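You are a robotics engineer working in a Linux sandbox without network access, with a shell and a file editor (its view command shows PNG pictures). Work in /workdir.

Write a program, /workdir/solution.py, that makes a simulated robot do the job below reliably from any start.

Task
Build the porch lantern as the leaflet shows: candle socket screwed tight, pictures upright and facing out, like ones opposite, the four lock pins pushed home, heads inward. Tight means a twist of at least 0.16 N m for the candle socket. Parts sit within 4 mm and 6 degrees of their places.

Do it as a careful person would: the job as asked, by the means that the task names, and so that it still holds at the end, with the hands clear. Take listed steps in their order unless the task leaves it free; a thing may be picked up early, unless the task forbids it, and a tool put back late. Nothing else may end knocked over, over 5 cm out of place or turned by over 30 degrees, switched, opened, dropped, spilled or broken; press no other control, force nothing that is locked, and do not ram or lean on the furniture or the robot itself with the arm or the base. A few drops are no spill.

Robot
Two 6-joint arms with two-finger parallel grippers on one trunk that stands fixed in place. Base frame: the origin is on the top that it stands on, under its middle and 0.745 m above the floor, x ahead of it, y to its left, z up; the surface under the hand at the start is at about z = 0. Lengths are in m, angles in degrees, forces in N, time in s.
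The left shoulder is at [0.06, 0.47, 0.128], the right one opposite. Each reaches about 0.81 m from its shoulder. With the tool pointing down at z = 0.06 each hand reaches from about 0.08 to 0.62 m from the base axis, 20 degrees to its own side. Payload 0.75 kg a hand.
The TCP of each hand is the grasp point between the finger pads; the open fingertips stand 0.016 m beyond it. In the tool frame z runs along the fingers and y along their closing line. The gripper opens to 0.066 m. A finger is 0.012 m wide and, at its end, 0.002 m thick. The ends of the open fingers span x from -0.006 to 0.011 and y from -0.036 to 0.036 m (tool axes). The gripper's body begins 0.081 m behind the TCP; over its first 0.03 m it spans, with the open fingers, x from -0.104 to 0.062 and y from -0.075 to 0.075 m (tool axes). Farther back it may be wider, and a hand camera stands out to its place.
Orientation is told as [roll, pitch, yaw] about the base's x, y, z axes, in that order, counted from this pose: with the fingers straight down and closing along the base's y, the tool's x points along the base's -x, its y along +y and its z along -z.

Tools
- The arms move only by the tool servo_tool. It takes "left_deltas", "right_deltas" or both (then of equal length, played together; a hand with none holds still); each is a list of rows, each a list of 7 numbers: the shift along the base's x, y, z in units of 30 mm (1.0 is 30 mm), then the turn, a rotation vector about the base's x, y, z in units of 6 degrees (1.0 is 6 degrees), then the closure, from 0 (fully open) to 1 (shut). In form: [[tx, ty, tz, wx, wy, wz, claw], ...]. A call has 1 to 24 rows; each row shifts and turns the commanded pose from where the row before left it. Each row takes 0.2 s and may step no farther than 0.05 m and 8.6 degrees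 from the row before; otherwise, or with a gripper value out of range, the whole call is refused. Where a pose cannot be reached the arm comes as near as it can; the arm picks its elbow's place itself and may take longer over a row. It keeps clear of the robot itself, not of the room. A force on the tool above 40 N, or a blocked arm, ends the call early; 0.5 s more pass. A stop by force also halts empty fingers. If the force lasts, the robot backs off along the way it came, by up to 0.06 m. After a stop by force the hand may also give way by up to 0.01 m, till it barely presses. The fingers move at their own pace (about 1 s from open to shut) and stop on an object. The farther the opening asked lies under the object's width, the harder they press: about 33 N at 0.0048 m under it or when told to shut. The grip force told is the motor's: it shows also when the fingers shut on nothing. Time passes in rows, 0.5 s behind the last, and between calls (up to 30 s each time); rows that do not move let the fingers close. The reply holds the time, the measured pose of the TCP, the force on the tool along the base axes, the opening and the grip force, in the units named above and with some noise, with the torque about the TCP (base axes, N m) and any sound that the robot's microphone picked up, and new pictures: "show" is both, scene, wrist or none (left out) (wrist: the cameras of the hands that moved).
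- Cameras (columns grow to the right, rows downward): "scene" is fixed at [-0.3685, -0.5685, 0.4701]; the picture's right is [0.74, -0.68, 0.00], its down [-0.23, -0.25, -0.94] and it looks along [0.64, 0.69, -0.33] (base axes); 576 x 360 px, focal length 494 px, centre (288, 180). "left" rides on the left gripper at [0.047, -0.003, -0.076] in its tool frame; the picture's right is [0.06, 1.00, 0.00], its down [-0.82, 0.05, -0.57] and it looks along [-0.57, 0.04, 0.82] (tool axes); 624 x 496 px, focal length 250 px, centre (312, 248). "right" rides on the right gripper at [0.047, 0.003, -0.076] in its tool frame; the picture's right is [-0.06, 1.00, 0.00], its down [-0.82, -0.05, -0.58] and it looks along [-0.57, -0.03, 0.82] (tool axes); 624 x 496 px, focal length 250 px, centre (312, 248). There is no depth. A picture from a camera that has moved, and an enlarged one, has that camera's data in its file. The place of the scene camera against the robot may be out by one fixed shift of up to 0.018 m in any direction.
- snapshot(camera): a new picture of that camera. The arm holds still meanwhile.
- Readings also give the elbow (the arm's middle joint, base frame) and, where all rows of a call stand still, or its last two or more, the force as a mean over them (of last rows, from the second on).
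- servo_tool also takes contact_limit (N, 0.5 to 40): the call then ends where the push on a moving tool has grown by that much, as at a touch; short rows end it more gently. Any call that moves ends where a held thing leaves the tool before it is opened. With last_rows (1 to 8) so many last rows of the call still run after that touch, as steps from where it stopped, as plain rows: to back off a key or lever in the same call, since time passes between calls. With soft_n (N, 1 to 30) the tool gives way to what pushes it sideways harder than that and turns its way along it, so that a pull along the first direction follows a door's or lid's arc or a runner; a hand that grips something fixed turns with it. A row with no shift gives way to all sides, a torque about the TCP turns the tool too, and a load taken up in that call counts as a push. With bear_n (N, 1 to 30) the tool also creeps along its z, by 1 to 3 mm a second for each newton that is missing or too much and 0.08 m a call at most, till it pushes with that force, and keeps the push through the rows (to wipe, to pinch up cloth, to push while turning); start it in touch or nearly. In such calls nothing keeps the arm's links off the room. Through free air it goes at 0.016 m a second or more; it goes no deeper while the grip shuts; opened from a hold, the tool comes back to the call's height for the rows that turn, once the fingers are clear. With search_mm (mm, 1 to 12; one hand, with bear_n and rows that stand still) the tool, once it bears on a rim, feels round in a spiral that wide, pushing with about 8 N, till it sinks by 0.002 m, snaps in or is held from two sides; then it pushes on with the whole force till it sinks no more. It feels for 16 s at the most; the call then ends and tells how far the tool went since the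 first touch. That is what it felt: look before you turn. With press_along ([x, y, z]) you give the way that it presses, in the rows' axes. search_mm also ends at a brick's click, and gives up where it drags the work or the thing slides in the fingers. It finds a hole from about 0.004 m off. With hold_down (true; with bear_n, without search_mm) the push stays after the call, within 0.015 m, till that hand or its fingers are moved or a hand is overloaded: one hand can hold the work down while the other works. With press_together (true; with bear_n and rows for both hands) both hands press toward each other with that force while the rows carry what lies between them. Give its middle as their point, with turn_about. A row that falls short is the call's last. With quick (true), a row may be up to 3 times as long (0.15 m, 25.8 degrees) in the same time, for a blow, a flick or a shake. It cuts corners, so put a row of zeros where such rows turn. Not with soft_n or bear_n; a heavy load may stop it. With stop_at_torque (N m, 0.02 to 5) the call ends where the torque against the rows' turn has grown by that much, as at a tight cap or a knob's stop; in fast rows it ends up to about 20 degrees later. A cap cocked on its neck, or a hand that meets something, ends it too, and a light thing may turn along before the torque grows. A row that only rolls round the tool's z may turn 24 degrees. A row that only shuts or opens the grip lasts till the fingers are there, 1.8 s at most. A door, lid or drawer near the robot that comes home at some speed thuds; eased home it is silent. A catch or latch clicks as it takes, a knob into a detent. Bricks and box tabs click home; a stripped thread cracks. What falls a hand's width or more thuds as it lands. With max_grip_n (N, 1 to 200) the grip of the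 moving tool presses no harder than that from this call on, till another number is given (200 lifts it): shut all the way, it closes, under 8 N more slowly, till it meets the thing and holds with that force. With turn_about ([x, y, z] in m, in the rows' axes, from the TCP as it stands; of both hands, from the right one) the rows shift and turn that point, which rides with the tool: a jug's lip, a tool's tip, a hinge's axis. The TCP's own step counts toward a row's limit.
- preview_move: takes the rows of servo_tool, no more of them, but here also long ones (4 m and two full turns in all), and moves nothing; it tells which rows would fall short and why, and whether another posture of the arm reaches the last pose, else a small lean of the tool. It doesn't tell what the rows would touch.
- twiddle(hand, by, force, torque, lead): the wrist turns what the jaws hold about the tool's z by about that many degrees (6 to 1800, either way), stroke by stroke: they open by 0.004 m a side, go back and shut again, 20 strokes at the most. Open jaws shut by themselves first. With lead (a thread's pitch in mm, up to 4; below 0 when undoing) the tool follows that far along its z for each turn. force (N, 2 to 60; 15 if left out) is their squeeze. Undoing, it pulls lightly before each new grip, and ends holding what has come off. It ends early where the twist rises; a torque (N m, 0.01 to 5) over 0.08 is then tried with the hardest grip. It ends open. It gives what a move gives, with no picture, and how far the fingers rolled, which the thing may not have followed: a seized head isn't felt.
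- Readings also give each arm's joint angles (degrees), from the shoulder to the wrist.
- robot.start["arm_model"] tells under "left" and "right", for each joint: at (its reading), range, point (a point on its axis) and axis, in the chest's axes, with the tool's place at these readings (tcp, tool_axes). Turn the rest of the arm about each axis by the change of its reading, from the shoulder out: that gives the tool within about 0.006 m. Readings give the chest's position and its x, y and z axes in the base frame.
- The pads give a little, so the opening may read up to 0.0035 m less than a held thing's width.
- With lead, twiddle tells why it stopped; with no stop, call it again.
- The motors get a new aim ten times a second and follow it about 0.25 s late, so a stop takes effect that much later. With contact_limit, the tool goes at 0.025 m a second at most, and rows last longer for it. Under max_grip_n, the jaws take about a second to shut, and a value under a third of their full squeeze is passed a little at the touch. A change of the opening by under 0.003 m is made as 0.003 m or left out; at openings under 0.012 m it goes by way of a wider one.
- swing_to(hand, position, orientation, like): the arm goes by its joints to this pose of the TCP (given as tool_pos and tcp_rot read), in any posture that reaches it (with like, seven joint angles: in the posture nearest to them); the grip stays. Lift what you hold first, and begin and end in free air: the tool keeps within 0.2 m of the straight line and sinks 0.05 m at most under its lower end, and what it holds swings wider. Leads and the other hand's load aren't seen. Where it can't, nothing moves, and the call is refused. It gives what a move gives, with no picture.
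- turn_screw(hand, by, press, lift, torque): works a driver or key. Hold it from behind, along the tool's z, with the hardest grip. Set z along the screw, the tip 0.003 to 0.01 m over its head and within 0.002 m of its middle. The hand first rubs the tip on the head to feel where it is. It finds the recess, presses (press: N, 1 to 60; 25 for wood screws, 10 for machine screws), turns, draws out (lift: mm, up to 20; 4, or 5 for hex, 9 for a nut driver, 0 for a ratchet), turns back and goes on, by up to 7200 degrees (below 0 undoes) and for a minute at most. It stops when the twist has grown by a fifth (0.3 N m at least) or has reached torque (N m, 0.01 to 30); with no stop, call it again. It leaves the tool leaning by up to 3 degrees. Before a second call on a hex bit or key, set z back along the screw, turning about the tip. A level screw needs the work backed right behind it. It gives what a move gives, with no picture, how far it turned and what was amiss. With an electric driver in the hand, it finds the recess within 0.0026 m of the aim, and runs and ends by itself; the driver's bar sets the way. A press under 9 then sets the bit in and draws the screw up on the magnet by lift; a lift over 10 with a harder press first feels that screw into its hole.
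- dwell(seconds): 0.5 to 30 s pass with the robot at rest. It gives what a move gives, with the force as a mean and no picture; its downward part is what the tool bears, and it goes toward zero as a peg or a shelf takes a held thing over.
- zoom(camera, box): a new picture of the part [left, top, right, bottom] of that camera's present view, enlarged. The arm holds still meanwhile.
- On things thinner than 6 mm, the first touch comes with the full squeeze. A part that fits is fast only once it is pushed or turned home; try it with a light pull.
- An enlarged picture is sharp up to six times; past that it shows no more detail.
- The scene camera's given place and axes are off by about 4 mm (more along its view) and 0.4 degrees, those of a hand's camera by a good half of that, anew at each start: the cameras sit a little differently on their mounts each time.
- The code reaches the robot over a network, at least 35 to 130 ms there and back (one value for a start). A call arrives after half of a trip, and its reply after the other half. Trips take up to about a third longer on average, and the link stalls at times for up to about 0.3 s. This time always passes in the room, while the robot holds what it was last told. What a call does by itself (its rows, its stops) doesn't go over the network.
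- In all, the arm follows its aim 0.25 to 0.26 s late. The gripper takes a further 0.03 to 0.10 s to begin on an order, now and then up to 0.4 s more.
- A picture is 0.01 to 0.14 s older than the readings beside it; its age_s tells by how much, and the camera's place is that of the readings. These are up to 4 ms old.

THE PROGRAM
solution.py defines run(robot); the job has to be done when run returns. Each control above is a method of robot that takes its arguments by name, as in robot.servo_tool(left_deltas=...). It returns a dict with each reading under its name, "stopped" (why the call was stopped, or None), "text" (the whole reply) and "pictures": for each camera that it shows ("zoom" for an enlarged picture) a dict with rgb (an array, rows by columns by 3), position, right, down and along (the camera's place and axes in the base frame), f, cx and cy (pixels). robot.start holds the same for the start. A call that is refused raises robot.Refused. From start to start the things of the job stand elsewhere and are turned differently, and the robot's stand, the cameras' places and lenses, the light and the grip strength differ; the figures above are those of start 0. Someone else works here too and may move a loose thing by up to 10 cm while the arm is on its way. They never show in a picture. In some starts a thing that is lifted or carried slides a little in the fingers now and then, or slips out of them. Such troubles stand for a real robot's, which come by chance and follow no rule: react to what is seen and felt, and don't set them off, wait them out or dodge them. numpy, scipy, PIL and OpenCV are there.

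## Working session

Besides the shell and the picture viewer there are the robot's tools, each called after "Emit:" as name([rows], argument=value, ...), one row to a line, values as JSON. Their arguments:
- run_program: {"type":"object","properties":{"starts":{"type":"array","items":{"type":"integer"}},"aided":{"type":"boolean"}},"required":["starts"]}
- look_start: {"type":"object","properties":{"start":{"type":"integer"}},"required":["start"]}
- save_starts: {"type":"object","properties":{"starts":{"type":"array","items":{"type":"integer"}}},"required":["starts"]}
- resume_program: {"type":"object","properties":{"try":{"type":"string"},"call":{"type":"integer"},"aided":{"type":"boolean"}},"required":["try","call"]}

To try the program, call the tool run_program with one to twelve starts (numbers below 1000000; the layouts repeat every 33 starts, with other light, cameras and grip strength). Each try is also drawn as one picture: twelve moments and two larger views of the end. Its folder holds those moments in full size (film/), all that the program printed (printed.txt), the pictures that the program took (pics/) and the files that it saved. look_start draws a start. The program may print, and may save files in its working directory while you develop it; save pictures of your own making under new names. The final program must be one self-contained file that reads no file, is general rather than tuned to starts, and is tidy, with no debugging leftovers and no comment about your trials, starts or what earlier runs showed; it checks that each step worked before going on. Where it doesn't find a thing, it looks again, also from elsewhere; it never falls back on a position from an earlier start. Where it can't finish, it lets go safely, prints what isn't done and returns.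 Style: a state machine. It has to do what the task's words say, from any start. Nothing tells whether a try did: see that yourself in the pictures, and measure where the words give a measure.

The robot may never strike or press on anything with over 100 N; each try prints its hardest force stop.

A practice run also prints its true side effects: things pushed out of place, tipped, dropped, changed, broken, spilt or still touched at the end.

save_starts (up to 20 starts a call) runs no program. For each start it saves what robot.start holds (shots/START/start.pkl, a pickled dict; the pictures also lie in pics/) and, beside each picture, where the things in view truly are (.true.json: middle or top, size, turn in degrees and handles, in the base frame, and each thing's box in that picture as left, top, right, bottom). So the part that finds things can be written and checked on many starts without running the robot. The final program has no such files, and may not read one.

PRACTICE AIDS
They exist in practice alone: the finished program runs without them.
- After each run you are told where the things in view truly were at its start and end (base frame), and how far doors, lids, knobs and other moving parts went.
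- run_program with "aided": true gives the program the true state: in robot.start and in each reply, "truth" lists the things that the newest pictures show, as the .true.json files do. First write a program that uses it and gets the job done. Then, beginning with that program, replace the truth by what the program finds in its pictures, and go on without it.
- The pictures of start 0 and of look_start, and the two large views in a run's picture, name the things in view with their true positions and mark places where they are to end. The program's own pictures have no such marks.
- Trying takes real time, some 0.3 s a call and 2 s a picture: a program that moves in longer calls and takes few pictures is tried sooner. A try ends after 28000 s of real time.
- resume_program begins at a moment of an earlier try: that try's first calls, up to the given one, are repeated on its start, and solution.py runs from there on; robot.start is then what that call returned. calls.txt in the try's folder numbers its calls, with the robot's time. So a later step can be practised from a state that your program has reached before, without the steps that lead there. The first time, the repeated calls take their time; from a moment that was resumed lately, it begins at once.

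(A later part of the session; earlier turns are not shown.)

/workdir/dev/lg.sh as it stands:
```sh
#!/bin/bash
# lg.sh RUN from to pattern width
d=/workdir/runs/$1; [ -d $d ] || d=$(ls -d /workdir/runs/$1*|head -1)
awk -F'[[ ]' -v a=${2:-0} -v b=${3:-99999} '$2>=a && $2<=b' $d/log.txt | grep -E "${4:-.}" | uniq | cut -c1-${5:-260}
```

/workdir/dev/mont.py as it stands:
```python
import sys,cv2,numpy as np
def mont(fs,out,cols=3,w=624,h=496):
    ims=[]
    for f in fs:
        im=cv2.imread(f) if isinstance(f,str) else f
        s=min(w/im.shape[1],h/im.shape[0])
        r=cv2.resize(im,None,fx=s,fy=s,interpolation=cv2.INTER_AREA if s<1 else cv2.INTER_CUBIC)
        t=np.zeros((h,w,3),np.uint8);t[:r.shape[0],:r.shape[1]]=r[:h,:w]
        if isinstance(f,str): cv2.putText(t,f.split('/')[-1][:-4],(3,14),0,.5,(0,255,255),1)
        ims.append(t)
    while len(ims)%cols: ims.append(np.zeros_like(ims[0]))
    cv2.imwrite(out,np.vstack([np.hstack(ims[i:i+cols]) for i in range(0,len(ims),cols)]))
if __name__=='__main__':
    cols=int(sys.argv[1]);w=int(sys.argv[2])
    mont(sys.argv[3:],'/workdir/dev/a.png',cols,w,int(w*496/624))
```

```bash
cd /workdir && cat src/h_eyes.py src/d_world.py
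```

```text
# ---------------------------------------------------------------- looking

SIGHT = np.array([-0.12, 0.0, 0.993])
ASTRAY = spread([20, 20, 0.2], [0.1, 0.1, 5])
SHOVED = spread([5, 5, 0.1], [0.1, 0.1, 3])
IN_RACK = spread([0.7, 0.3, 0.2], [2.5, 0.15, 0.3])
IN_HOLDER = spread(0.5, [0.8, 0.8, 2.5])
SUPPORTS = (BASE, POST_HOLDER, PANEL_HOLDER, FRAME)
MOTIF = lattice(np.arange(-21, 22, 3), [1.8], np.arange(50, 98, 3)) * MM
OVER_MOTIF = MOTIF - (0, 5 * MM, 0)


class Eyes:
    """Aims the cameras, takes pictures and works them into the estimate."""

    def __init__(self, world, link):
        self.world, self.link = world, link
        start = link.robot.start['pictures']
        self.scene = Camera(world, 'scene', None, camera_pose(start['scene']), spread(12, 0.45),
                            start['scene'])
        self.cells = lattice(*(np.arange(low + 0.02, high, 0.035) for low, high in WORK_AREA.T), [0.02])
        self.times_seen = np.zeros(len(self.cells))
        self.picture = None

    def shoot(self, camera, points=None, margin=0.012):
        """A picture, enlarged to the given points; None if they are out of view."""
        if points is None:
            data = self.link.call('snapshot', camera=camera.name)['pictures'][camera.name]
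        else:
            seen = apply(inverse(camera.pose()), points)
            pixels = camera.lens.project(seen)
            if not camera.lens.contains(pixels, -20).any():
                return None
            scale = camera.lens.focal / max(np.median(seen[:, 2]), 0.03)
            low, high = (np.clip(ends, 0, camera.lens.size) for ends in
                         (pixels.min(0) - margin * scale, pixels.max(0) + margin * scale))
            share = np.clip(max(*(high - low) / camera.lens.size, scale / 5000), 1 / 6, 1)
            size = camera.lens.size * share
            corner = np.clip((low + high - size) / 2, 0, camera.lens.size - size)
            box = [float(value) for value in (*corner, *corner + size)]
            data = self.link.call('zoom', camera=camera.name, box=box)['pictures']['zoom']
        for arm in self.world.arms:
            if arm.camera is camera:
                arm.stand_at(camera_pose(data) @ inverse(arm.mount))
        return Picture(data, camera)

    def measure(self, picture, watched=()):
        """Fits the known bodies in a picture, the large and steady ones first."""
        bodies = [body for body in self.world.bodies if body.known and body.shape is not LEAFLET]
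        bodies.sort(key=lambda body: (body.shape is not BASE, body not in watched, -body.shape.radius))
        return self.world.measure(picture, bodies, watched)

    def look(self, camera, watched, points=None, margin=0.012):
        """Measures what shows in a picture of some bodies; gives those that are where they seem."""
        points = np.vstack([body.corners() for body in watched]) if points is None else points
        self.picture = self.shoot(camera, points, margin)
        fits = self.measure(self.picture, watched) if self.picture else {}
        return [body for body, fit in fits.items() if fit.good]

    def orient(self, body):
        """Lets the last picture vote among the look-alike poses of a body; True if another one now leads."""
        for index, twin in enumerate(body.twins):
            body.restate(twin)
            fit = self.world.fit(self.picture, body, 1.0)
            body.restate(inverse(twin))
            body.votes[index] += (fit.matches - 0.5).sum() if fit else 0
        best = body.twins[body.votes.argmax()]
        if np.allclose(best, np.eye(4)):
            return False
        body.restate(best)
        body.loosen(body.slack)
        body.twins = [inverse(best) @ twin for twin in body.twins]
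        return True

    def identify(self, panel):
        """Tells from the last picture which tree a panel shows, and on which side."""
        camera, colours = self.picture.camera, Colours(self.world, self.picture)
        for where in (panel.pose(), panel.pose() @ pose(rotation=rot_z(np.pi))):
            points = apply(where, MOTIF)[self.in_view(camera, camera.pose(), apply(where, OVER_MOTIF), lens=self.picture)]
            counts = {kind: colours.sample(colours.mask(kind), points)[0].sum() for kind in ('maple', 'pine')}
            kind = max(counts, key=counts.get)
            if counts[kind] > max(12, 0.12 * len(points), 4 * min(counts.values())):
                panel.put(panel.parent, where, IN_RACK / 4, IN_RACK)
                panel.kind, panel.shape = kind, PANEL
                return

    def in_view(self, camera, where, points, skip=(), lens=None):
        seen, lens = apply(inverse(where), points), lens or camera.lens
        visible = lens.contains(lens.project(seen), 8)
        visible[visible] = ~self.world.screen(camera, where, skip)(seen[visible])
        return visible

    def viewpoints(self, arm, target, distances, count=60, spin=0.5):
        """Joint angles at which the arm's camera has a target in its clear upper half."""
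        offset = target - arm.shoulder.local[:3, 3]
        found = []
        for _ in range(count * 25):
            rotation = tool_rotation(np.arctan2(offset[1], offset[0]) + RANDOM.uniform(-1.7, 1.7),
                                     RANDOM.uniform(-0.2, 1.4), RANDOM.uniform(-spin, spin))
            place = target - rotation @ (SIGHT * RANDOM.uniform(*distances) + arm.mount[:3, 3])
            joints = arm.joints_for(pose(place, rotation))
            if arm.room(joints) > 4 * DEG and np.abs(joints[3]) < 2 and place[0] > 0.1:
                found.append(joints)
            if len(found) == count:
                break
        return found

    def take_best(self, arm, views, worth, extra=()):
        """Moves the arm to the worthiest of the views that it can get to."""
        self.clear_view(arm)
        room = Room(arm, extra=extra)
        views = [joints for joints in views if room.clearance(joints) > TRAVEL_MARGIN + 4 * MM]
        values = [worth(joints, arm.pose_at(joints) @ arm.camera.local)
                  - 0.15 * norm((joints - arm.joints) * JOINT_LEVERS) for joints in views]
        for index in np.argsort(values)[::-1][:4]:
            try:
                room.route(views[index])
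            except StepFailed:
                continue
            travel(arm, views[index])
            self.clear_view(arm)
            return

    @staticmethod
    def clear_view(arm):
        """Opens empty fingers, which else hide much of their camera's picture."""
        if not arm.held and arm.closure > 0.1 and Room(arm).clearance(arm.joints, WIDEST) > 6 * MM:
            arm.set_opening(WIDEST)

    def aim(self, arm, points, skip=(), distances=(0.16, 0.42), unlike=(), extra=(), steep=0.6, front=(0, 0, 0)):
        """Moves an arm to where its camera sees the points well, from a new side or from their front if need be."""
        target = points.mean(0)

        def worth(_, where):
            line = where[:3, 3] - target
            direction = line / norm(line)
            likeness = max([abs(direction @ other) for other in unlike], default=0)
            return 2 * self.in_view(arm.camera, where, points, skip).mean() - 1.2 * norm(line) \
                - likeness ** 2 - 0.6 * abs(direction[2] - steep) + 3 * min(direction @ front, 0.45)
        self.take_best(arm, self.viewpoints(arm, target, distances), worth, extra)

    def line_of_sight(self, camera, points):
        line = camera.pose()[:3, 3] - points.mean(0)
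        return line / norm(line)

    def scan(self, arm, wanted, focus=None):
        """Looks at the part of the table seen least, and finds what it can of the wanted bodies."""
        need = 0.35 ** self.times_seen * (1 if focus is None else
                                          np.exp(-norm(self.cells - focus, axis=1) / 0.12))
        near = need * (norm(self.cells - arm.shoulder.local[:3, 3], axis=1) < 0.68)
        targets = self.cells[RANDOM.choice(len(near), 12, p=near ** 2 / (near ** 2).sum())]

        def covered(where):
            offsets = where[:3, 3] - self.cells
            return self.in_view(arm.camera, where, self.cells) \
                & (norm(offsets, axis=1) < 0.62) & (norm(offsets[:, :2], axis=1) < 1.2 * offsets[:, 2])
        views = [view for target in targets for view in self.viewpoints(arm, target, (0.34, 0.5), 5, 1.5)]
        self.take_best(arm, views, lambda _, where: 4 * need[covered(where)].sum() / need.sum())
        self.spot(arm.camera, wanted)
        self.times_seen += covered(arm.camera.pose())

    def spot(self, camera, wanted):
        """Finds wanted bodies in a camera's present view; a lost one may lie on its side, or on something."""
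        picture = self.shoot(camera)
        self.measure(picture)
        for body in wanted:
            if body.shape is LEAFLET:
                self.spot_leaflet(picture, body)
        supports = [body for body in self.world.bodies if body.known and body.shape in SUPPORTS]
        for support, pattern in itertools.product([None, *supports], PATTERNS):
            missing = [body for body in wanted if body.name == pattern.name and not body.known
                       and (body.last_place is not None or not support and pattern.prior is not TUMBLED)]
            guesses = Colours(self.world, picture, support).candidates(pattern, len(missing) + 1) if missing else []
            for guess in guesses:
                close = picture
                if missing and (pattern.shape.radius < 0.06 or pattern.prior is TUMBLED):
                    close = self.shoot(camera, apply(guess @ pattern.rests[0], pattern.shape.corners), 0.025)
                    guess = close and next(iter(Colours(self.world, close, support).candidates(pattern, 1)), None)
                if missing and guess is not None and self.confirm(close, missing[0], pattern, guess):
                    missing.pop(0)

    def spot_leaflet(self, picture, leaflet):
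        where = Colours(self.world, picture).leaflet_pose()
        if where is not None:
            leaflet.put(None, where, spread([6, 6, 0.4], [0.2, 0.2, 2]))
            fit = self.world.fit(picture, leaflet)
            if fit and fit.support > 0.7:
                self.world.absorb(picture.camera, leaflet, fit)

    def confirm(self, picture, body, pattern, guess):
        """Takes a guess as the body's pose, in the way of resting that its edges bear out best, if they do."""
        def lay(rest):
            body.put(None, guess, pattern.prior, SHOVED)
            body.restate(rest)
        scale = picture.focal / norm((picture.camera.pose() - guess @ pose(pattern.marks[0]))[:3, 3])
        shape, body.shape, fits = body.shape, pattern.shape, []
        for rest in pattern.rests:
            lay(rest)
            fits.append(self.world.fit(picture, body, 2 + 1.2 * pattern.step * scale))
        supports = [fit.support if fit and fit.good else 0 for fit in fits]
        best = int(np.argmax(supports))
        lay(pattern.rests[best])
        body.shape, body.known = shape, supports[best] > (0.75 if pattern.prior is LEANING else 0.58)
        if body.known:
            body.doubt_among([inverse(pattern.rests[best]) @ rest for rest in pattern.rests])
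            self.world.absorb(picture.camera, body, fits[best])
        return body.known

    def relocate(self, arm, body):
        """Finds a large thing that may have been shifted with all that stands in it."""
        members, lines = [body, *body.load()], []
        surroundings = body.middle() + box(130, 130, 0, 60) * MM
        for _ in range(3):
            self.aim(arm, surroundings, members, (0.4, 0.55), lines, steep=0.8)
            lines.append(self.line_of_sight(arm.camera, surroundings))
            picture = self.shoot(arm.camera, np.vstack([surroundings, *(one.corners() for one in members)]), 0.05)
            if picture and self.search(picture, body):
                return True
        return False

    def search(self, picture, body):
        """Tries a grid of places and turns round a body's pose, and takes the one that its edges bear out."""
        start, covariance, best = body.pose(), body.world.covariance.copy(), (0.0, None)
        shifts = [shift for shift in lattice(*[np.arange(-0.1, 0.11, 0.05)] * 2, [0]) if norm(shift) < 0.115]
        for yaw in (0, 12, -12, 24, -24, 38, -38):
            for shift in shifts:
                body.put(None, pose(shift) @ start @ pose(rotation=rot_z(yaw * DEG)), ASTRAY, SHOVED)
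                fit = self.world.fit(picture, body, load=body.load())
                if fit and fit.good and fit.count > 80 and fit.support > best[0]:
                    best = (fit.support, fit, body.pose())
            if best[0] > 0.62:
                body.put(None, best[2], ASTRAY, SHOVED)
                self.world.absorb(picture.camera, body, best[1])
                return True
        body.local, body.world.covariance = start, covariance
        return False

    def calibrate(self, arm, base, count):
        """Pictures of the base from postures that differ as much as they can."""
        top = apply(base.pose(), rectangle(80, 80, BASE_TOP) * MM)
        postures, album = [arm.joints], []
        for _ in range(count + 3):
            def worth(joints, where):
                novelty = min(norm((joints - other) * (2, 2, 2, 1, 1, 0.6)) for other in postures)
                return novelty + 2 * self.in_view(arm.camera, where, top, [base]).mean()
            self.take_best(arm, self.viewpoints(arm, top.mean(0), (0.3, 0.55), spin=1.6), worth)
            picture = self.shoot(arm.camera, apply(base.pose(), BASE.corners), 0.05)
            postures.append(arm.joints)
            fit = self.world.fit(picture, base)
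            if fit and fit.good and fit.count > 60:
                self.world.absorb(arm.camera, base, fit)
                album.append((arm, arm.joints, fit))
            if len(album) == count:
                return album
        raise StepFailed(f'the {arm.name} camera does not show the base')

    def recalibrate(self, base, album):
        """Works through the calibration fits anew, now about the nearly right values."""
        present = [arm.joints for arm in self.world.arms]
        for arm in self.world.arms:
            arm.doubt_calibration()
        base.forget(RESTING)
        for arm, joints, fit in album:
            arm.set_joints(joints)
            self.world.absorb(arm.camera, base, fit)
        for arm, joints in zip(self.world.arms, present):
            arm.set_joints(joints)


# ---------------------------------------------------------------- the estimate of the world

WORK_AREA = np.array([[-0.06, -0.42], [0.68, 0.74]])
TRUSTED, DOUBTED = 0.75, 0.4


class Node:
    """A frame whose pose on its parent is part of the estimate."""

    def __init__(self, world, parent, local, covariance):
        self.world, self.parent, self.local = world, parent, local
        self.block = world.enrol(self)
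        self.forget(covariance)

    def pose(self):
        return self.local if self.parent is None else self.parent.pose() @ self.local

    def own_motion(self):
        return adjoint(self.pose())

    def jacobian(self):
        """The frame's motion in the base frame for a change of each estimated number."""
        result = np.zeros((6, len(self.world.covariance))) if self.parent is None \
            else self.parent.jacobian()
        result[:, self.block] += self.own_motion()
        return result

    def correct(self, step):
        self.local = self.local @ small_pose(step)

    def forget(self, covariance):
        """Drops what is known about the pose and starts anew from a covariance."""
        self.world.covariance[self.block] = self.world.covariance[:, self.block] = 0
        self.loosen(covariance)

    def loosen(self, covariance):
        self.world.covariance[self.block, self.block] += covariance

    def fade(self, keep, covariance):
        """Lets a passing error decay towards zero and a new one take its place."""
        self.local = blend(np.eye(4), self.local, keep)
        self.world.covariance[self.block] *= keep
        self.world.covariance[:, self.block] *= keep
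        self.loosen((1 - keep ** 2) * covariance)


class Linkage(Node):
    """An arm's joints; the estimated numbers are the offsets of their readings."""

    def __init__(self, world, shoulder, covariance):
        super().__init__(world, shoulder, None, covariance)
        self.readings, self.offsets = np.zeros(6), np.zeros(6)

    def pose(self):
        return self.parent.pose() @ forward(self.readings + self.offsets)

    def own_motion(self):
        return adjoint(self.parent.pose()) @ joint_twists(self.readings + self.offsets)

    def correct(self, step):
        self.offsets = self.offsets + step


class Camera(Node):
    """A camera on a hand or in the room."""

    def __init__(self, world, name, parent, local, covariance, data):
        super().__init__(world, parent, local, covariance)
        self.name, self.lens, self.table_colours = name, Lens(data), []


class Body(Node):
    """A thing on the table, in a holder, in a hand or in the lantern.

    Its agreement is the share of its edges, and of those of its load, that showed in the last pictures.
    """

    def __init__(self, world, name, shape):
        super().__init__(world, None, np.eye(4), np.zeros((6, 6)))
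        self.name, self.shape = name, shape
        self.known, self.seat, self.sunk, self.fast = False, None, 0.0, False
        self.kind, self.slack, self.laid, self.last_place = None, None, None, None
        self.doubt_among([])
        self.agreement, self.origin, self.failures = TRUSTED, None, collections.Counter()

    def put(self, parent, where, covariance, slack=None):
        """Sets the body at a pose in the base frame, from now on riding on a parent.

        The slack is the covariance of the shifts that it may make there unnoticed.
        """
        self.parent, self.known, self.slack = parent, True, covariance if slack is None else slack
        self.local = self.laid = where if parent is None else inverse(parent.pose()) @ where
        self.agreement = TRUSTED
        self.failures.clear()
        self.forget(covariance)

    def doubt_among(self, twins):
        """Begins a vote among poses, seen from the present one, in which the body looks nearly alike."""
        self.twins, self.votes = twins if len(twins) > 1 else [], np.zeros(len(twins))

    def restate(self, change):
        """Moves the body to a pose seen from its present one; its doubts stay as they are in the room."""
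        axes, covariance = adjoint(inverse(change)), self.world.covariance
        self.local, self.laid, self.slack = self.local @ change, self.laid @ change, axes @ self.slack @ axes.T
        covariance[self.block] = axes @ covariance[self.block]
        covariance[:, self.block] = covariance[:, self.block] @ axes.T

    def root(self):
        """The body on the table, or in a hand, that carries this one."""
        return self.parent.root() if isinstance(self.parent, Body) else self

    def load(self):
        return [body for body in self.world.bodies if body.known and body is not self and body.root() is self]

    def miss(self):
        """Notes that the body did not show, so that it and its carrier are sought."""
        self.agreement = self.root().agreement = 0.0

    def unseat(self):
        if self.seat:
            self.seat.body = None
        self.seat, self.fast, self.sunk = None, False, 0.0

    def lose(self):
        """Notes that the body is no longer where it was."""
        self.unseat()
        self.parent, self.local, self.known, self.last_place = None, self.pose(), False, self.middle()

    def middle(self):
        return apply(self.pose(), self.shape.centre)

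    def corners(self):
        return apply(self.pose(), self.shape.corners)


class World:
    """Kalman filter over the calibration of arms and cameras and the poses of all bodies."""

    def __init__(self):
        self.nodes, self.bodies, self.arms = [], [], []
        self.covariance = np.zeros((0, 0))
        self.floor, self.area = 0.0, WORK_AREA.copy()

    def enrol(self, node):
        self.nodes.append(node)
        self.covariance = np.pad(self.covariance, (0, 6))
        return slice(len(self.covariance) - 6, len(self.covariance))

    def add(self, name, shape):
        self.bodies.append(Body(self, name, shape))
        return self.bodies[-1]

    def sensitivity(self, observer, body):
        """How a body moves against another frame, in its own axes, with each estimated number."""
        return adjoint(inverse(body.pose())) @ (body.jacobian() - observer.jacobian())

    def doubt(self, observer, body):
        rows = self.sensitivity(observer, body)
        return rows @ self.covariance @ rows.T

    def solids(self, skip=()):
        """Pose, shape and owner of everything that takes up room."""
        found = [(body.pose(), body.shape, body) for body in self.bodies if body.known]
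        found += [(where, shape, arm) for arm in self.arms for where, shape in arm.solids()]
        found.append((np.eye(4), TRUNK, self))
        return [solid for solid in found if solid[2] not in skip]

    def screen(self, camera, where, skip=()):
        """A test of which points, given in a camera's frame, are hidden from it at a pose."""
        own = [arm for arm in self.arms if arm.camera is camera]
        view = inverse(where)
        solids = [(view @ frame, shape, 0.5 * MM if isinstance(owner, Body) else 3 * MM)
                  for frame, shape, owner in self.solids([*skip, *own])]
        solids += [(inverse(camera.local) @ frame, FINGER, 2.5 * MM)
                   for arm in own for frame in finger_poses(arm.opening)]
        centres = np.array([apply(frame, shape.centre) for frame, shape, _ in solids])
        radii = np.array([shape.radius + margin for _, shape, margin in solids])

        def hidden(points):
            result = np.zeros(len(points), bool)
            share = np.clip(centres @ points.T / (points ** 2).sum(1), 0, 1)
            near = norm(centres[:, None] - share[..., None] * points, axis=2) < radii[:, None]
            for index in np.flatnonzero(near.any(1)):
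                frame, shape, margin = solids[index]
                back, some = inverse(frame), near[index] & ~result
                result[some] = shape.blocks(apply(back, points[some]), back[:3, 3], margin)
            return result
        return hidden

    def fit(self, picture, body, pinned=None, slack=0, load=()):
        """Fits a body, with a load, near its expected place; `pinned` says to how many pixels that is right."""
        camera, where = picture.camera.pose(), body.pose()
        screen = self.screen(picture.camera, camera, [body, *load])
        shape = Group([(inverse(where) @ member.pose(), member.shape) for member in (body, *load)])
        return fit_shape(picture, shape, inverse(camera) @ where, self.doubt(picture.camera, body) + slack,
                         lambda points, relative: screen(apply(relative, points)), pinned)

    def track(self, picture, body, load=()):
        """Fits a body that may have shifted, by a little or by its whole slack; tells also whether it has."""
        fit, shifted = self.fit(picture, body, load=load), 0
        for share, gain, least in ((1 / 16, 0.06, 0), (1, 0.13, MM)):
            if fit and (fit.support < 0.75 or fit.surprise > 4):
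                wide = self.fit(picture, body, slack=share * body.slack, load=load)
                if wide and wide.good and wide.count > max(18, 0.75 * fit.count) \
                        and wide.merit > max(fit.merit + gain, 0.55) and fit.apart(wide) > least:
                    fit, shifted = wide, share
        body.loosen(shifted * body.slack)
        if fit and body.parent is None:
            body.agreement += (fit.support - body.agreement) * fit.count / (fit.count + 80)
        return fit, shifted > 0

    def absorb(self, camera, body, fit):
        """Corrects the whole estimate with one fit."""
        damping = np.linalg.inv(np.eye(6) + fit.information @ spread(0.12, 0.08))
        information, gradient = damping @ fit.information, damping @ fit.gradient
        total = np.zeros(len(self.covariance))
        for _ in range(4):
            rows = self.sensitivity(camera, body)
            miss = difference(inverse(camera.pose()) @ body.pose(), fit.relative)
            shared = self.covariance @ rows.T
            gain = shared @ np.linalg.inv(np.eye(6) + information @ rows @ shared)
            step = gain @ (information @ (miss + rows @ total) + gradient) - total
            total += step
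            for node in self.nodes:
                node.correct(step[node.block])
            if np.abs(step).max() < 2e-3:
                break
        self.covariance -= gain @ information @ shared.T
        self.covariance = (self.covariance + self.covariance.T) / 2

    def measure(self, picture, bodies, watched):
        """Fits bodies in a picture, one after another; gives the fit of each that shows.

        What stands on the table is tracked with its load; of the rest, only the watched bodies are tracked.
        """
        carriers, fits = [body for body in bodies if body.parent is None and body.load()], {}
        for body in carriers:
            fit, shifted = self.track(picture, body, body.load())
            if shifted:
                self.absorb(picture.camera, body, fit)
        for body in bodies:
            tracked = body not in carriers and (body.parent is None or body in watched)
            fit = self.track(picture, body)[0] if tracked else self.fit(picture, body)
            if fit:
                fits[body] = fit
                if fit.good:
                    self.absorb(picture.camera, body, fit)
        return fits
```

```bash
cd /workdir && python dev/mont.py 2 800 runs/039_start358/o050.jpg runs/039_start358/o051.jpg runs/039_start358/o037.jpg runs/039_start358/o045.jpg; dev/lg.sh 039_start358 73 136 "^.*\] o0" 420
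```

```text
[73 p26 152s] o026 right z1.0 base 79 0.75 s0.7 0.5|panel0 54 0.82 s1.6 1.6|panel1 56 0.74 s0.9 1.1|panel2 54 0.76 s1.6 2.4
[81 p32 162s] o032 right z1.0 panel0 42 0.83 s1.5 1.2|panel1 48 0.71 s1.5 0.6|panel2 68 0.72 s1.9 0.8|socket 65 0.78 s1.4 0.9
[87 p35 173s] o035 right z4.0 Gpanelholder 283 0.62 s0.5 0.5|pin3 50 0.03 s0.2 BAD 0.2|panelholder 251 0.60 s0.5 0.5|panel0 26 0.84 s0.2 0.2
[91 p36 183s] o036 right z5.6 Gpanelholder 367 0.79 s1.2 0.6|pin3 55 0.12 s1.6 BAD 1.7|panelholder 243 0.77 s0.5 0.5|panel0 109 0.89 s0.8 0.5|panel1 13 0.93 s0.0 0.0
[96 p37 190s] o037 right z1.0 Gpanelholder 172 0.70 s1.7 0.7|Gpostholder 278 0.53 s1.5 1.3|base 87 0.76 s0.9 1.0|frame 59 0.78 s1.2 0.2|panelholder 84 0.65 s2.0 1.2|post0 68 0.47 s1.5 BAD 0.9|post1 55 0.55 s5.4 2.5|post2 55 0.59 s3.7 1.0|post3 69 0.64 s0.5 0.1|panel0 48 0.83 s1.3 0.5|panel1 27 0.78 s0.8 0.7|panel2 10 0.50 s0.4 BAD 0.6|postholder 24 0.64 s1.4 0.4|candle 55 0.75 s1.1 0.2|pin0 12 0.47 s0.9 BAD 0.5|pin1 
[101 p40 197s] o040 right z1.0 Gpanelholder 286 0.74 s3.1 1.6|Gpostholder 121 0.64 s2.5 1.1|Gpostholder 122 0.69 s1.9 1.1|Gpostholder 122 0.68 s1.3 1.0 JUMP|base 82 0.68 s0.9 0.4|frame 57 0.79 s1.6 1.0|panelholder 88 0.61 s1.8 0.7|post2 48 0.79 s1.7 0.2|post3 51 0.67 s0.7 0.4|panel0 45 0.74 s0.9 0.2|panel1 43 0.81 s0.5 0.1|panel2 48 0.84 s0.6 0.7|panel3 54 0.89 s1.1 0.8|postholder 18 0.54 s0.2 BAD 0.1|candle 53 0.56 
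[107 p42 210s] o042 left z3.3 base 69 0.95 s0.6 0.6|pin3 158 0.67 s0.6 0.5|pin0 88 0.55 s1.4 1.2
[110 p43 216s] o043 left z3.6 pin2 154 0.35 s1.8 BAD 1.6
[114 p44 228s] o044 left z5.2 pin2 151 0.35 s0.4 BAD 0.3|frame 64 0.78 s0.4 0.4
[120 p45 241s] o045 left z1.0 Gpanelholder 158 0.48 s1.0 0.7|Gpostholder 55 0.42 s1.9 BAD 2.1|base 89 0.67 s1.1 0.7|frame 121 0.78 s1.5 0.9|panelholder 44 0.61 s1.2 0.7|post3 35 0.31 s1.4 BAD 1.2|panel0 25 0.41 s0.8 BAD 0.4|panel1 28 0.41 s1.4 BAD 0.5|panel2 28 0.48 s0.7 BAD 0.2|panel3 28 0.47 s0.4 BAD 0.2|postholder 18 0.52 s1.4 BAD 0.7|candle 39 0.79 s0.6 0.3|socket 103 0.57 s4.2 2.8|pin0 22 0.61 s2.3 1.0|pin0 22 0
[124 p47 249s] o047 left z3.3 pin2 149 0.66 s1.8 1.1|frame 15 0.75 s0.9 0.4
[128 p48 257s] o048 left z2.9 pin1 121 0.82 s1.5 1.2
[132 p49 266s] o049 left z3.3 base 129 0.85 s0.8 0.5|pin0 154 0.60 s2.3 0.9|pin3 32 0.43 s1.5 BAD 0.8
[135 p50 272s] o050 left z1.8 Gpostholder 657 0.37 s4.1 BAD 1.1|base 17 0.90 s0.6 0.6|frame 440 0.86 s2.1 1.0|post0 115 0.57 s1.1 1.0|post1 148 0.54 s4.2 0.6|post2 211 0.25 s3.1 BAD 0.8|post3 49 0.09 s0.8 BAD 0.2|postholder 89 0.56 s3.0 0.7|pin3 53 0.66 s3.0 1.5|pin3 53 0.68 s1.5 2.0|pin3 53 0.69 s0.8 2.2 JUMP
```

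View /workdir/dev/a.png

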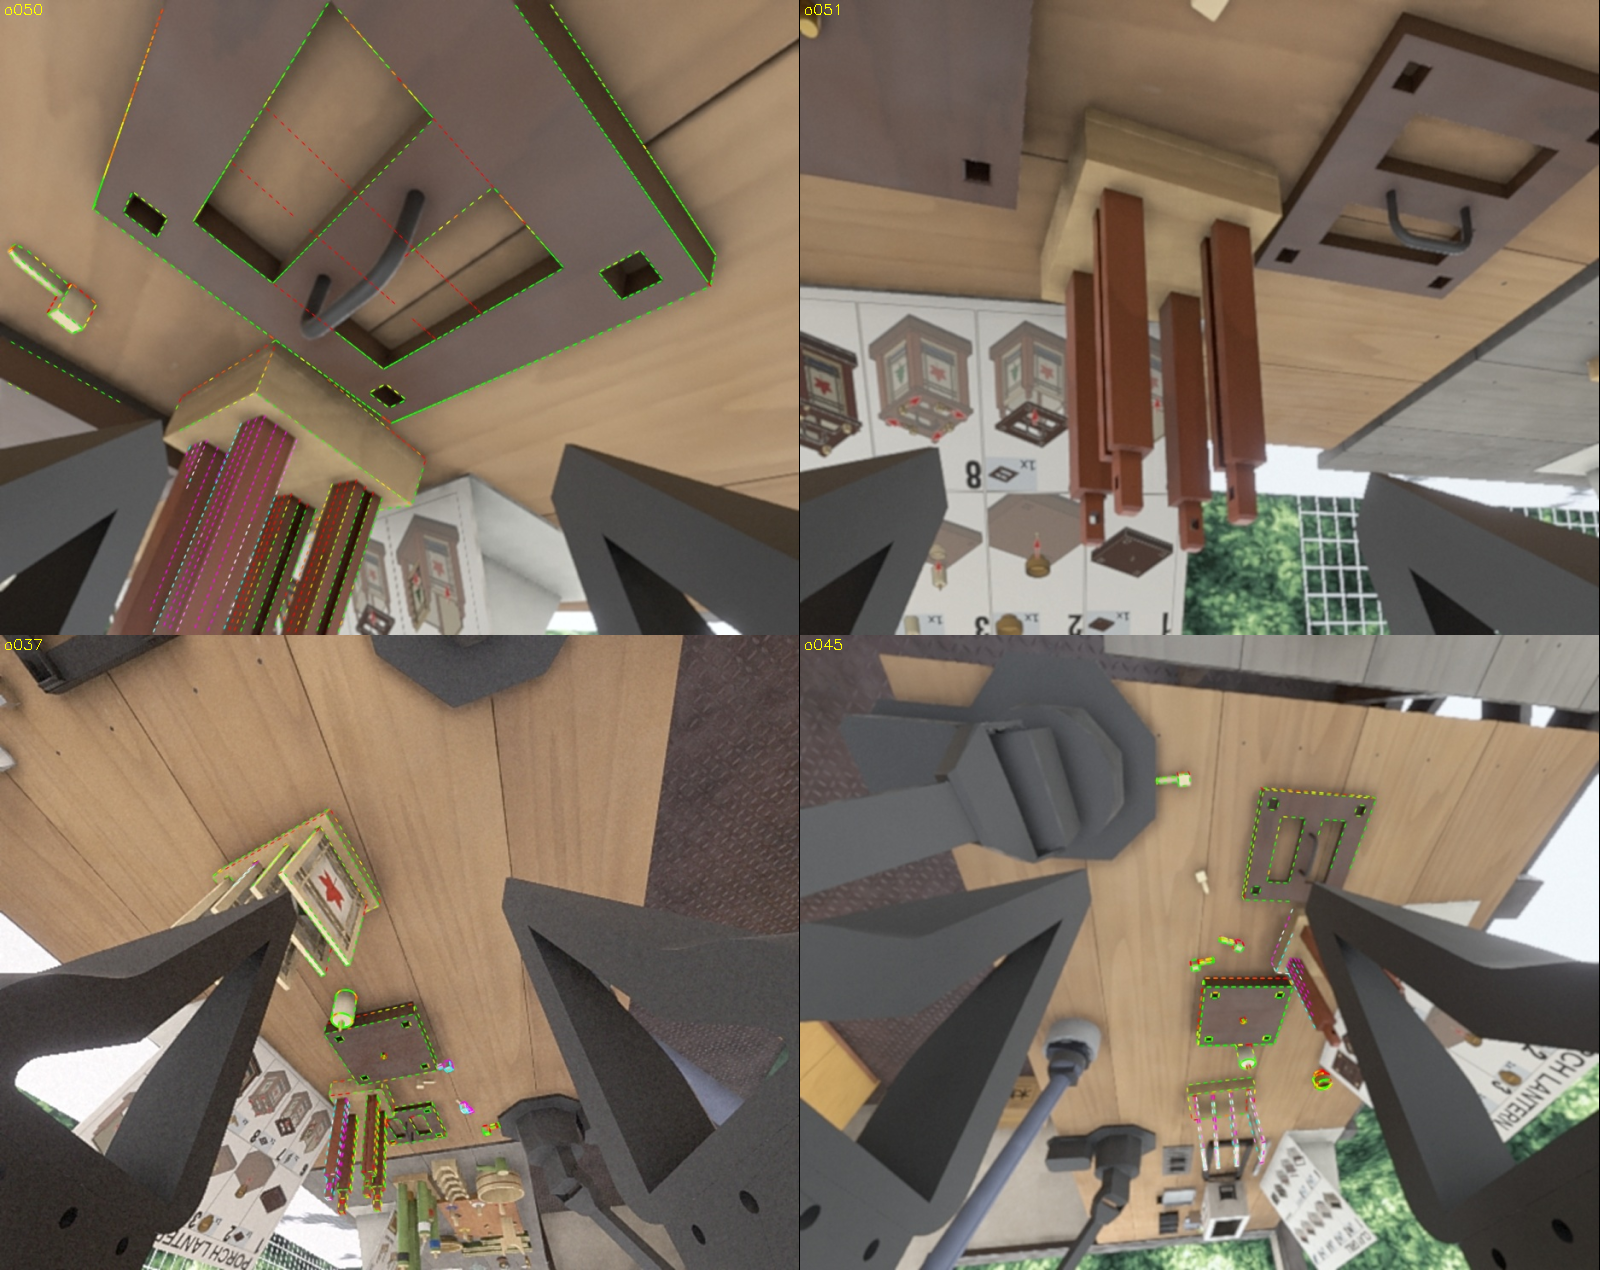

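```bash
cd /workdir && grep -n "FAILED\|== seek" runs/039_start347/log.txt | head -4; dev/lg.sh 039_start347 0 1090 "^.*\] o[0-9]" 1000 | grep -i "panelholder" | sed -E 's/^(\[[^]]*\] o[0-9]+ [a-z]+ z[0-9.]+).*/\1 &/' | python -c "
import sys,re
for l in sys.stdin:
    h=re.match(r'\[[^]]*\] o\d+ \w+ z[\d.]+',l).group(0)
    print(h,'|'.join(x for x in l.strip().split('z',2)[2].split('|') if 'panel' in x)[:250])
" | tail -n 32
```

```text
823:[1085 p196 1751s] == seek real 3458 cpu 319
1270:[1101 p199 1835s] FAILED seek the panel holder was not found again
1273:[1103 p199 1861s] == seek real 3656 cpu 390
1719:[1116 p202 1932s] FAILED seek the panel holder was not found again
[553 p105 980s] o105 left z1.7 Gpanelholder 50 0.69 s1.0 0.3|panelholder 50 0.68 s1.1 0.3
[573 p106 1000s] o106 left z1.8 Gpanelholder 86 0.69 s1.6 0.8|panelholder 70 0.77 s2.0 1.0|panel0 21 0.81 s1.6 0.5
[701 p123 1159s] o123 right z2.4 Gpanelholder 639 0.70 s1.7 0.4|panelholder 175 0.62 s1.2 0.1|panel0 163 0.92 s1.7 0.6|panel1 105 0.90 s0.5 0.3|panel2 96 0.94 s0.3 0.1|panel3 95 0.86 s1.2 0.5
[704 p124 1165s] o124 right z2.0 Gpanelholder 1017 0.74 s1.3 0.4|panelholder 95 0.53 s0.4 0.1|panel1 157 0.93 s1.5 0.4|panel2 144 0.86 s1.1 0.3|panel3 112 0.91 s1.1 0.4|panel0 496 0.76 s1.7 0.2
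[708 p125 1183s] o125 right z1.6 1.6 Gpanelholder 1044 0.66 s0.9 0.4|panel0 192 0.80 s1.1 0.4|panelholder 156 0.75 s1.6 0.5|panel1 308 0.63 s1.4 0.1|panel2 304 0.68 s0.6 0.1|panel3 49 0.56 s0.3 0.2
[715 p126 1191s] o126 right z1.6 1.6 Gpanelholder 784 0.65 s0.9 0.1|panel0 84 0.76 s0.3 0.6|panelholder 115 0.86 s0.4 0.1|panel1 315 0.66 s0.9 0.2|panel2 307 0.65 s0.4 0.1
[722 p127 1198s] o127 right z1.6 1.6 Gpanelholder 1013 0.62 s1.5 0.4|panel0 106 0.76 s1.2 1.3|panelholder 64 0.81 s1.0 0.3|panel1 411 0.62 s0.9 0.2|panel2 421 0.66 s1.1 0.1|panel3 32 0.62 s0.1 0.0
[734 p130 1232s] o130 left z1.9 Gpanelholder 889 0.69 s1.1 0.5|panel0 158 0.90 s1.1 0.5|panelholder 159 0.76 s2.0 0.7|panel1 444 0.70 s1.3 0.2|panel2 223 0.70 s0.9 0.1|panel3 12 0.67 s0.3 0.1
[737 p131 1235s] o131 left z1.6 Gpanelholder 903 0.69 s0.9 0.3|panel0 160 0.82 s1.3 0.5|panelholder 153 0.76 s1.0 0.3|panel1 425 0.70 s1.0 0.1|panel2 223 0.71 s0.8 0.1|panel3 57 0.71 s0.7 0.2
[755 p132 1257s] o132 left z1.5 Gpanelholder 805 0.69 s0.5 0.1|panel0 320 0.98 s1.6 2.2|panelholder 133 0.77 s0.9 0.1|panel1 410 0.70 s0.7 0.1|panel2 173 0.72 s0.9 0.2|panel3 51 0.72 s0.9 0.2
[761 p133 1289s] o133 left z1.5 Gpanelholder 190 0.69 s2.7 1.4|panel0 318 0.96 s0.4 0.5|panel3 196 0.72 s2.6 1.0
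[793 p145 1333s] o145 left z1.5 Gpanelholder 232 0.65 s1.6 0.6|panel0 129 0.82 s0.7 0.2|panelholder 16 0.75 s1.7 1.1|panel3 211 0.66 s1.9 0.5
[826 p148 1364s] o148 left z1.4 Gpanelholder 87 0.73 s1.0 0.7|panel0 120 0.78 s0.4 0.1|panelholder 15 0.83 s1.8 0.8|panel2 35 0.91 s0.5 0.1|panel3 30 0.59 s0.1 0.0
[840 p151 1389s] o151 left z2.1 Gpanelholder 23 0.92 s0.7 0.8|panel0 353 0.80 s2.3 1.8|panelholder 22 0.93 s0.8 0.3
[848 p152 1418s] o152 right z1.7 Gpanelholder 499 0.63 s2.1 0.5|panel3 150 0.78 s1.5 0.4|panelholder 220 0.55 s3.5 1.2|panel1 57 0.96 s0.9 0.2|panel2 52 0.94 s0.8 0.1
[851 p153 1421s] o153 right z1.4 Gpanelholder 415 0.62 s1.9 0.4|panel3 120 0.77 s0.6 0.1|panelholder 184 0.49 s2.8 0.6|panel1 50 0.97 s0.5 0.1|panel2 44 0.98 s0.2 0.0
[860 p154 1431s] o154 right z1.2 1.2 Gpanelholder 207 0.63 s1.4 0.3|panel3 135 0.94 s1.5 0.4|panelholder 117 0.44 s1.6 BAD 0.4|panel1 46 0.98 s0.2 0.0|panel2 41 0.98 s0.1 0.0
[871 p155 1441s] o155 right z1.2 1.2 Gpanelholder 184 0.32 s2.3 BAD 0.6|Gpanelholder 180 0.63 s1.6 1.6|Gpanelholder 180 0.64 s1.1 1.6 JUMP|panel3 170 0.93 s1.0 1.2|panelholder 76 0.58 s0.7 0.1|panel1 53 0.74 s0.5 0.0|panel2 52 0.65 s0.6 0.1
[904 p160 1496s] o160 left z1.5 Gpanelholder 71 0.30 s1.3 BAD 0.8|Gpanelholder 98 0.66 s2.1 2.7|Gpanelholder 129 0.80 s2.2 5.1 JUMP|panel3 78 0.98 s0.5 1.1|panel0 54 0.65 s0.6 0.1|panel1 128 0.80 s1.3 0.5
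[910 p162 1518s] o162 scene z3.7 Gpanelholder 385 0.24 s1.7 BAD 1.6|panel3 120 0.74 s1.1 1.1|panelholder 123 0.17 s0.7 BAD 1.3|panel0 38 0.87 s0.4 0.1|panel2 236 0.30 s1.2 BAD 1.7
[912 p164 1518s] o164 scene z6.0 Gpanelholder 50 0.29 s1.2 BAD 3.4|Gpanelholder 64 0.73 s4.9 8.0|Gpanelholder 65 0.82 s1.4 8.4 JUMP|panel3 195 0.73 s0.4 0.1|panelholder 65 0.84 s0.1 0.0
[957 p169 1569s] o169 left z1.0 Gpanelholder 45 0.83 s1.2 0.8|panel3 15 0.86 s0.1 0.0|panel0 38 0.83 s0.6 0.1|panel2 44 0.84 s1.7 1.1
[966 p171 1577s] o171 scene z4.1 Gpanelholder 397 0.55 s2.6 0.8|panel3 154 0.58 s1.4 3.6|panelholder 89 0.42 s1.0 BAD 0.1|panel0 36 0.93 s0.4 0.1|panel1 239 0.58 s2.7 0.9|panel2 33 0.70 s0.1 0.0
[971 p172 1594s] o172 left z2.2 Gpanelholder 277 0.54 s2.7 0.7|panel3 63 0.97 s1.1 3.8|panelholder 172 0.60 s1.8 0.5|panel0 419 0.83 s3.7 0.9|panel1 13 0.35 s0.2 BAD 0.0|panel2 93 0.61 s4.0 0.8
[977 p173 1620s] o173 right z2.0 Gpanelholder 1104 0.56 s3.3 1.0|panel1 176 0.47 s3.1 1.0|panelholder 210 0.62 s2.1 0.7|panel2 649 0.63 s2.4 0.4|panel3 179 0.74 s1.7 0.4
[980 p174 1624s] o174 right z1.8 Gpanelholder 904 0.58 s2.4 0.3|panel1 134 0.66 s2.0 0.5|panelholder 129 0.61 s1.0 0.2|panel2 596 0.60 s1.1 0.1|panel3 122 0.77 s1.3 0.3
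[989 p175 1635s] o175 right z1.8 Gpanelholder 670 0.60 s0.6 0.1|panel1 68 0.92 s0.8 1.3|panelholder 128 0.65 s0.8 0.2|panel2 510 0.62 s0.6 0.1|panel3 23 0.94 s0.3 0.0
[1000 p176 1646s] o176 right z1.7 Gpanelholder 719 0.16 s0.9 BAD 0.1|panel1 68 0.93 s0.3 0.2|panelholder 89 0.22 s0.6 BAD 0.1|panel2 609 0.14 s1.3 BAD 0.3|panel3 149 0.70 s1.1 0.2
[1011 p182 1663s] o182 left z2.6 Gpanelholder 101 0.35 s2.9 BAD 4.2|panel1 444 0.65 s3.1 0.6|panel1 445 0.66 s1.0 0.8|panel1 446 0.72 s1.4 1.7 JUMP|panel0 115 0.95 s1.4 0.2|panel2 101 0.29 s3.9 BAD 1.6|panel3 52 0.97 s0.9 0.2
[1012 p183 1663s] o183 left z5.6 Gpanelholder 81 0.23 s0.8 BAD 0.3|Gpanelholder 88 0.71 s6.4 BAD 8.1|Gpanelholder 86 0.74 s3.3 13.0 JUMP|panel1 101 0.79 s0.3 0.1|panel0 187 0.76 s0.4 0.1|panel2 86 0.75 s1.0 4.6|panel3 98 0.97 s0.3 0.1
[1013 p184 1663s] o184 left z6.0 Gpanelholder 222 0.58 s0.2 0.1|panel1 515 0.79 s0.4 0.1|panel2 222 0.58 s0.2 0.1|panel3 82 0.99 s0.2 0.0
[1085 p196 1751s] o196 right z1.6 Gpanelholder 87 0.23 s2.6 BAD 2.4|panel1 730 0.79 s1.3 1.8|panelholder 77 0.14 s1.7 BAD 1.0|panel2 13 0.51 s2.3 BAD 1.0|panel3 28 0.89 s1.1 0.2
```

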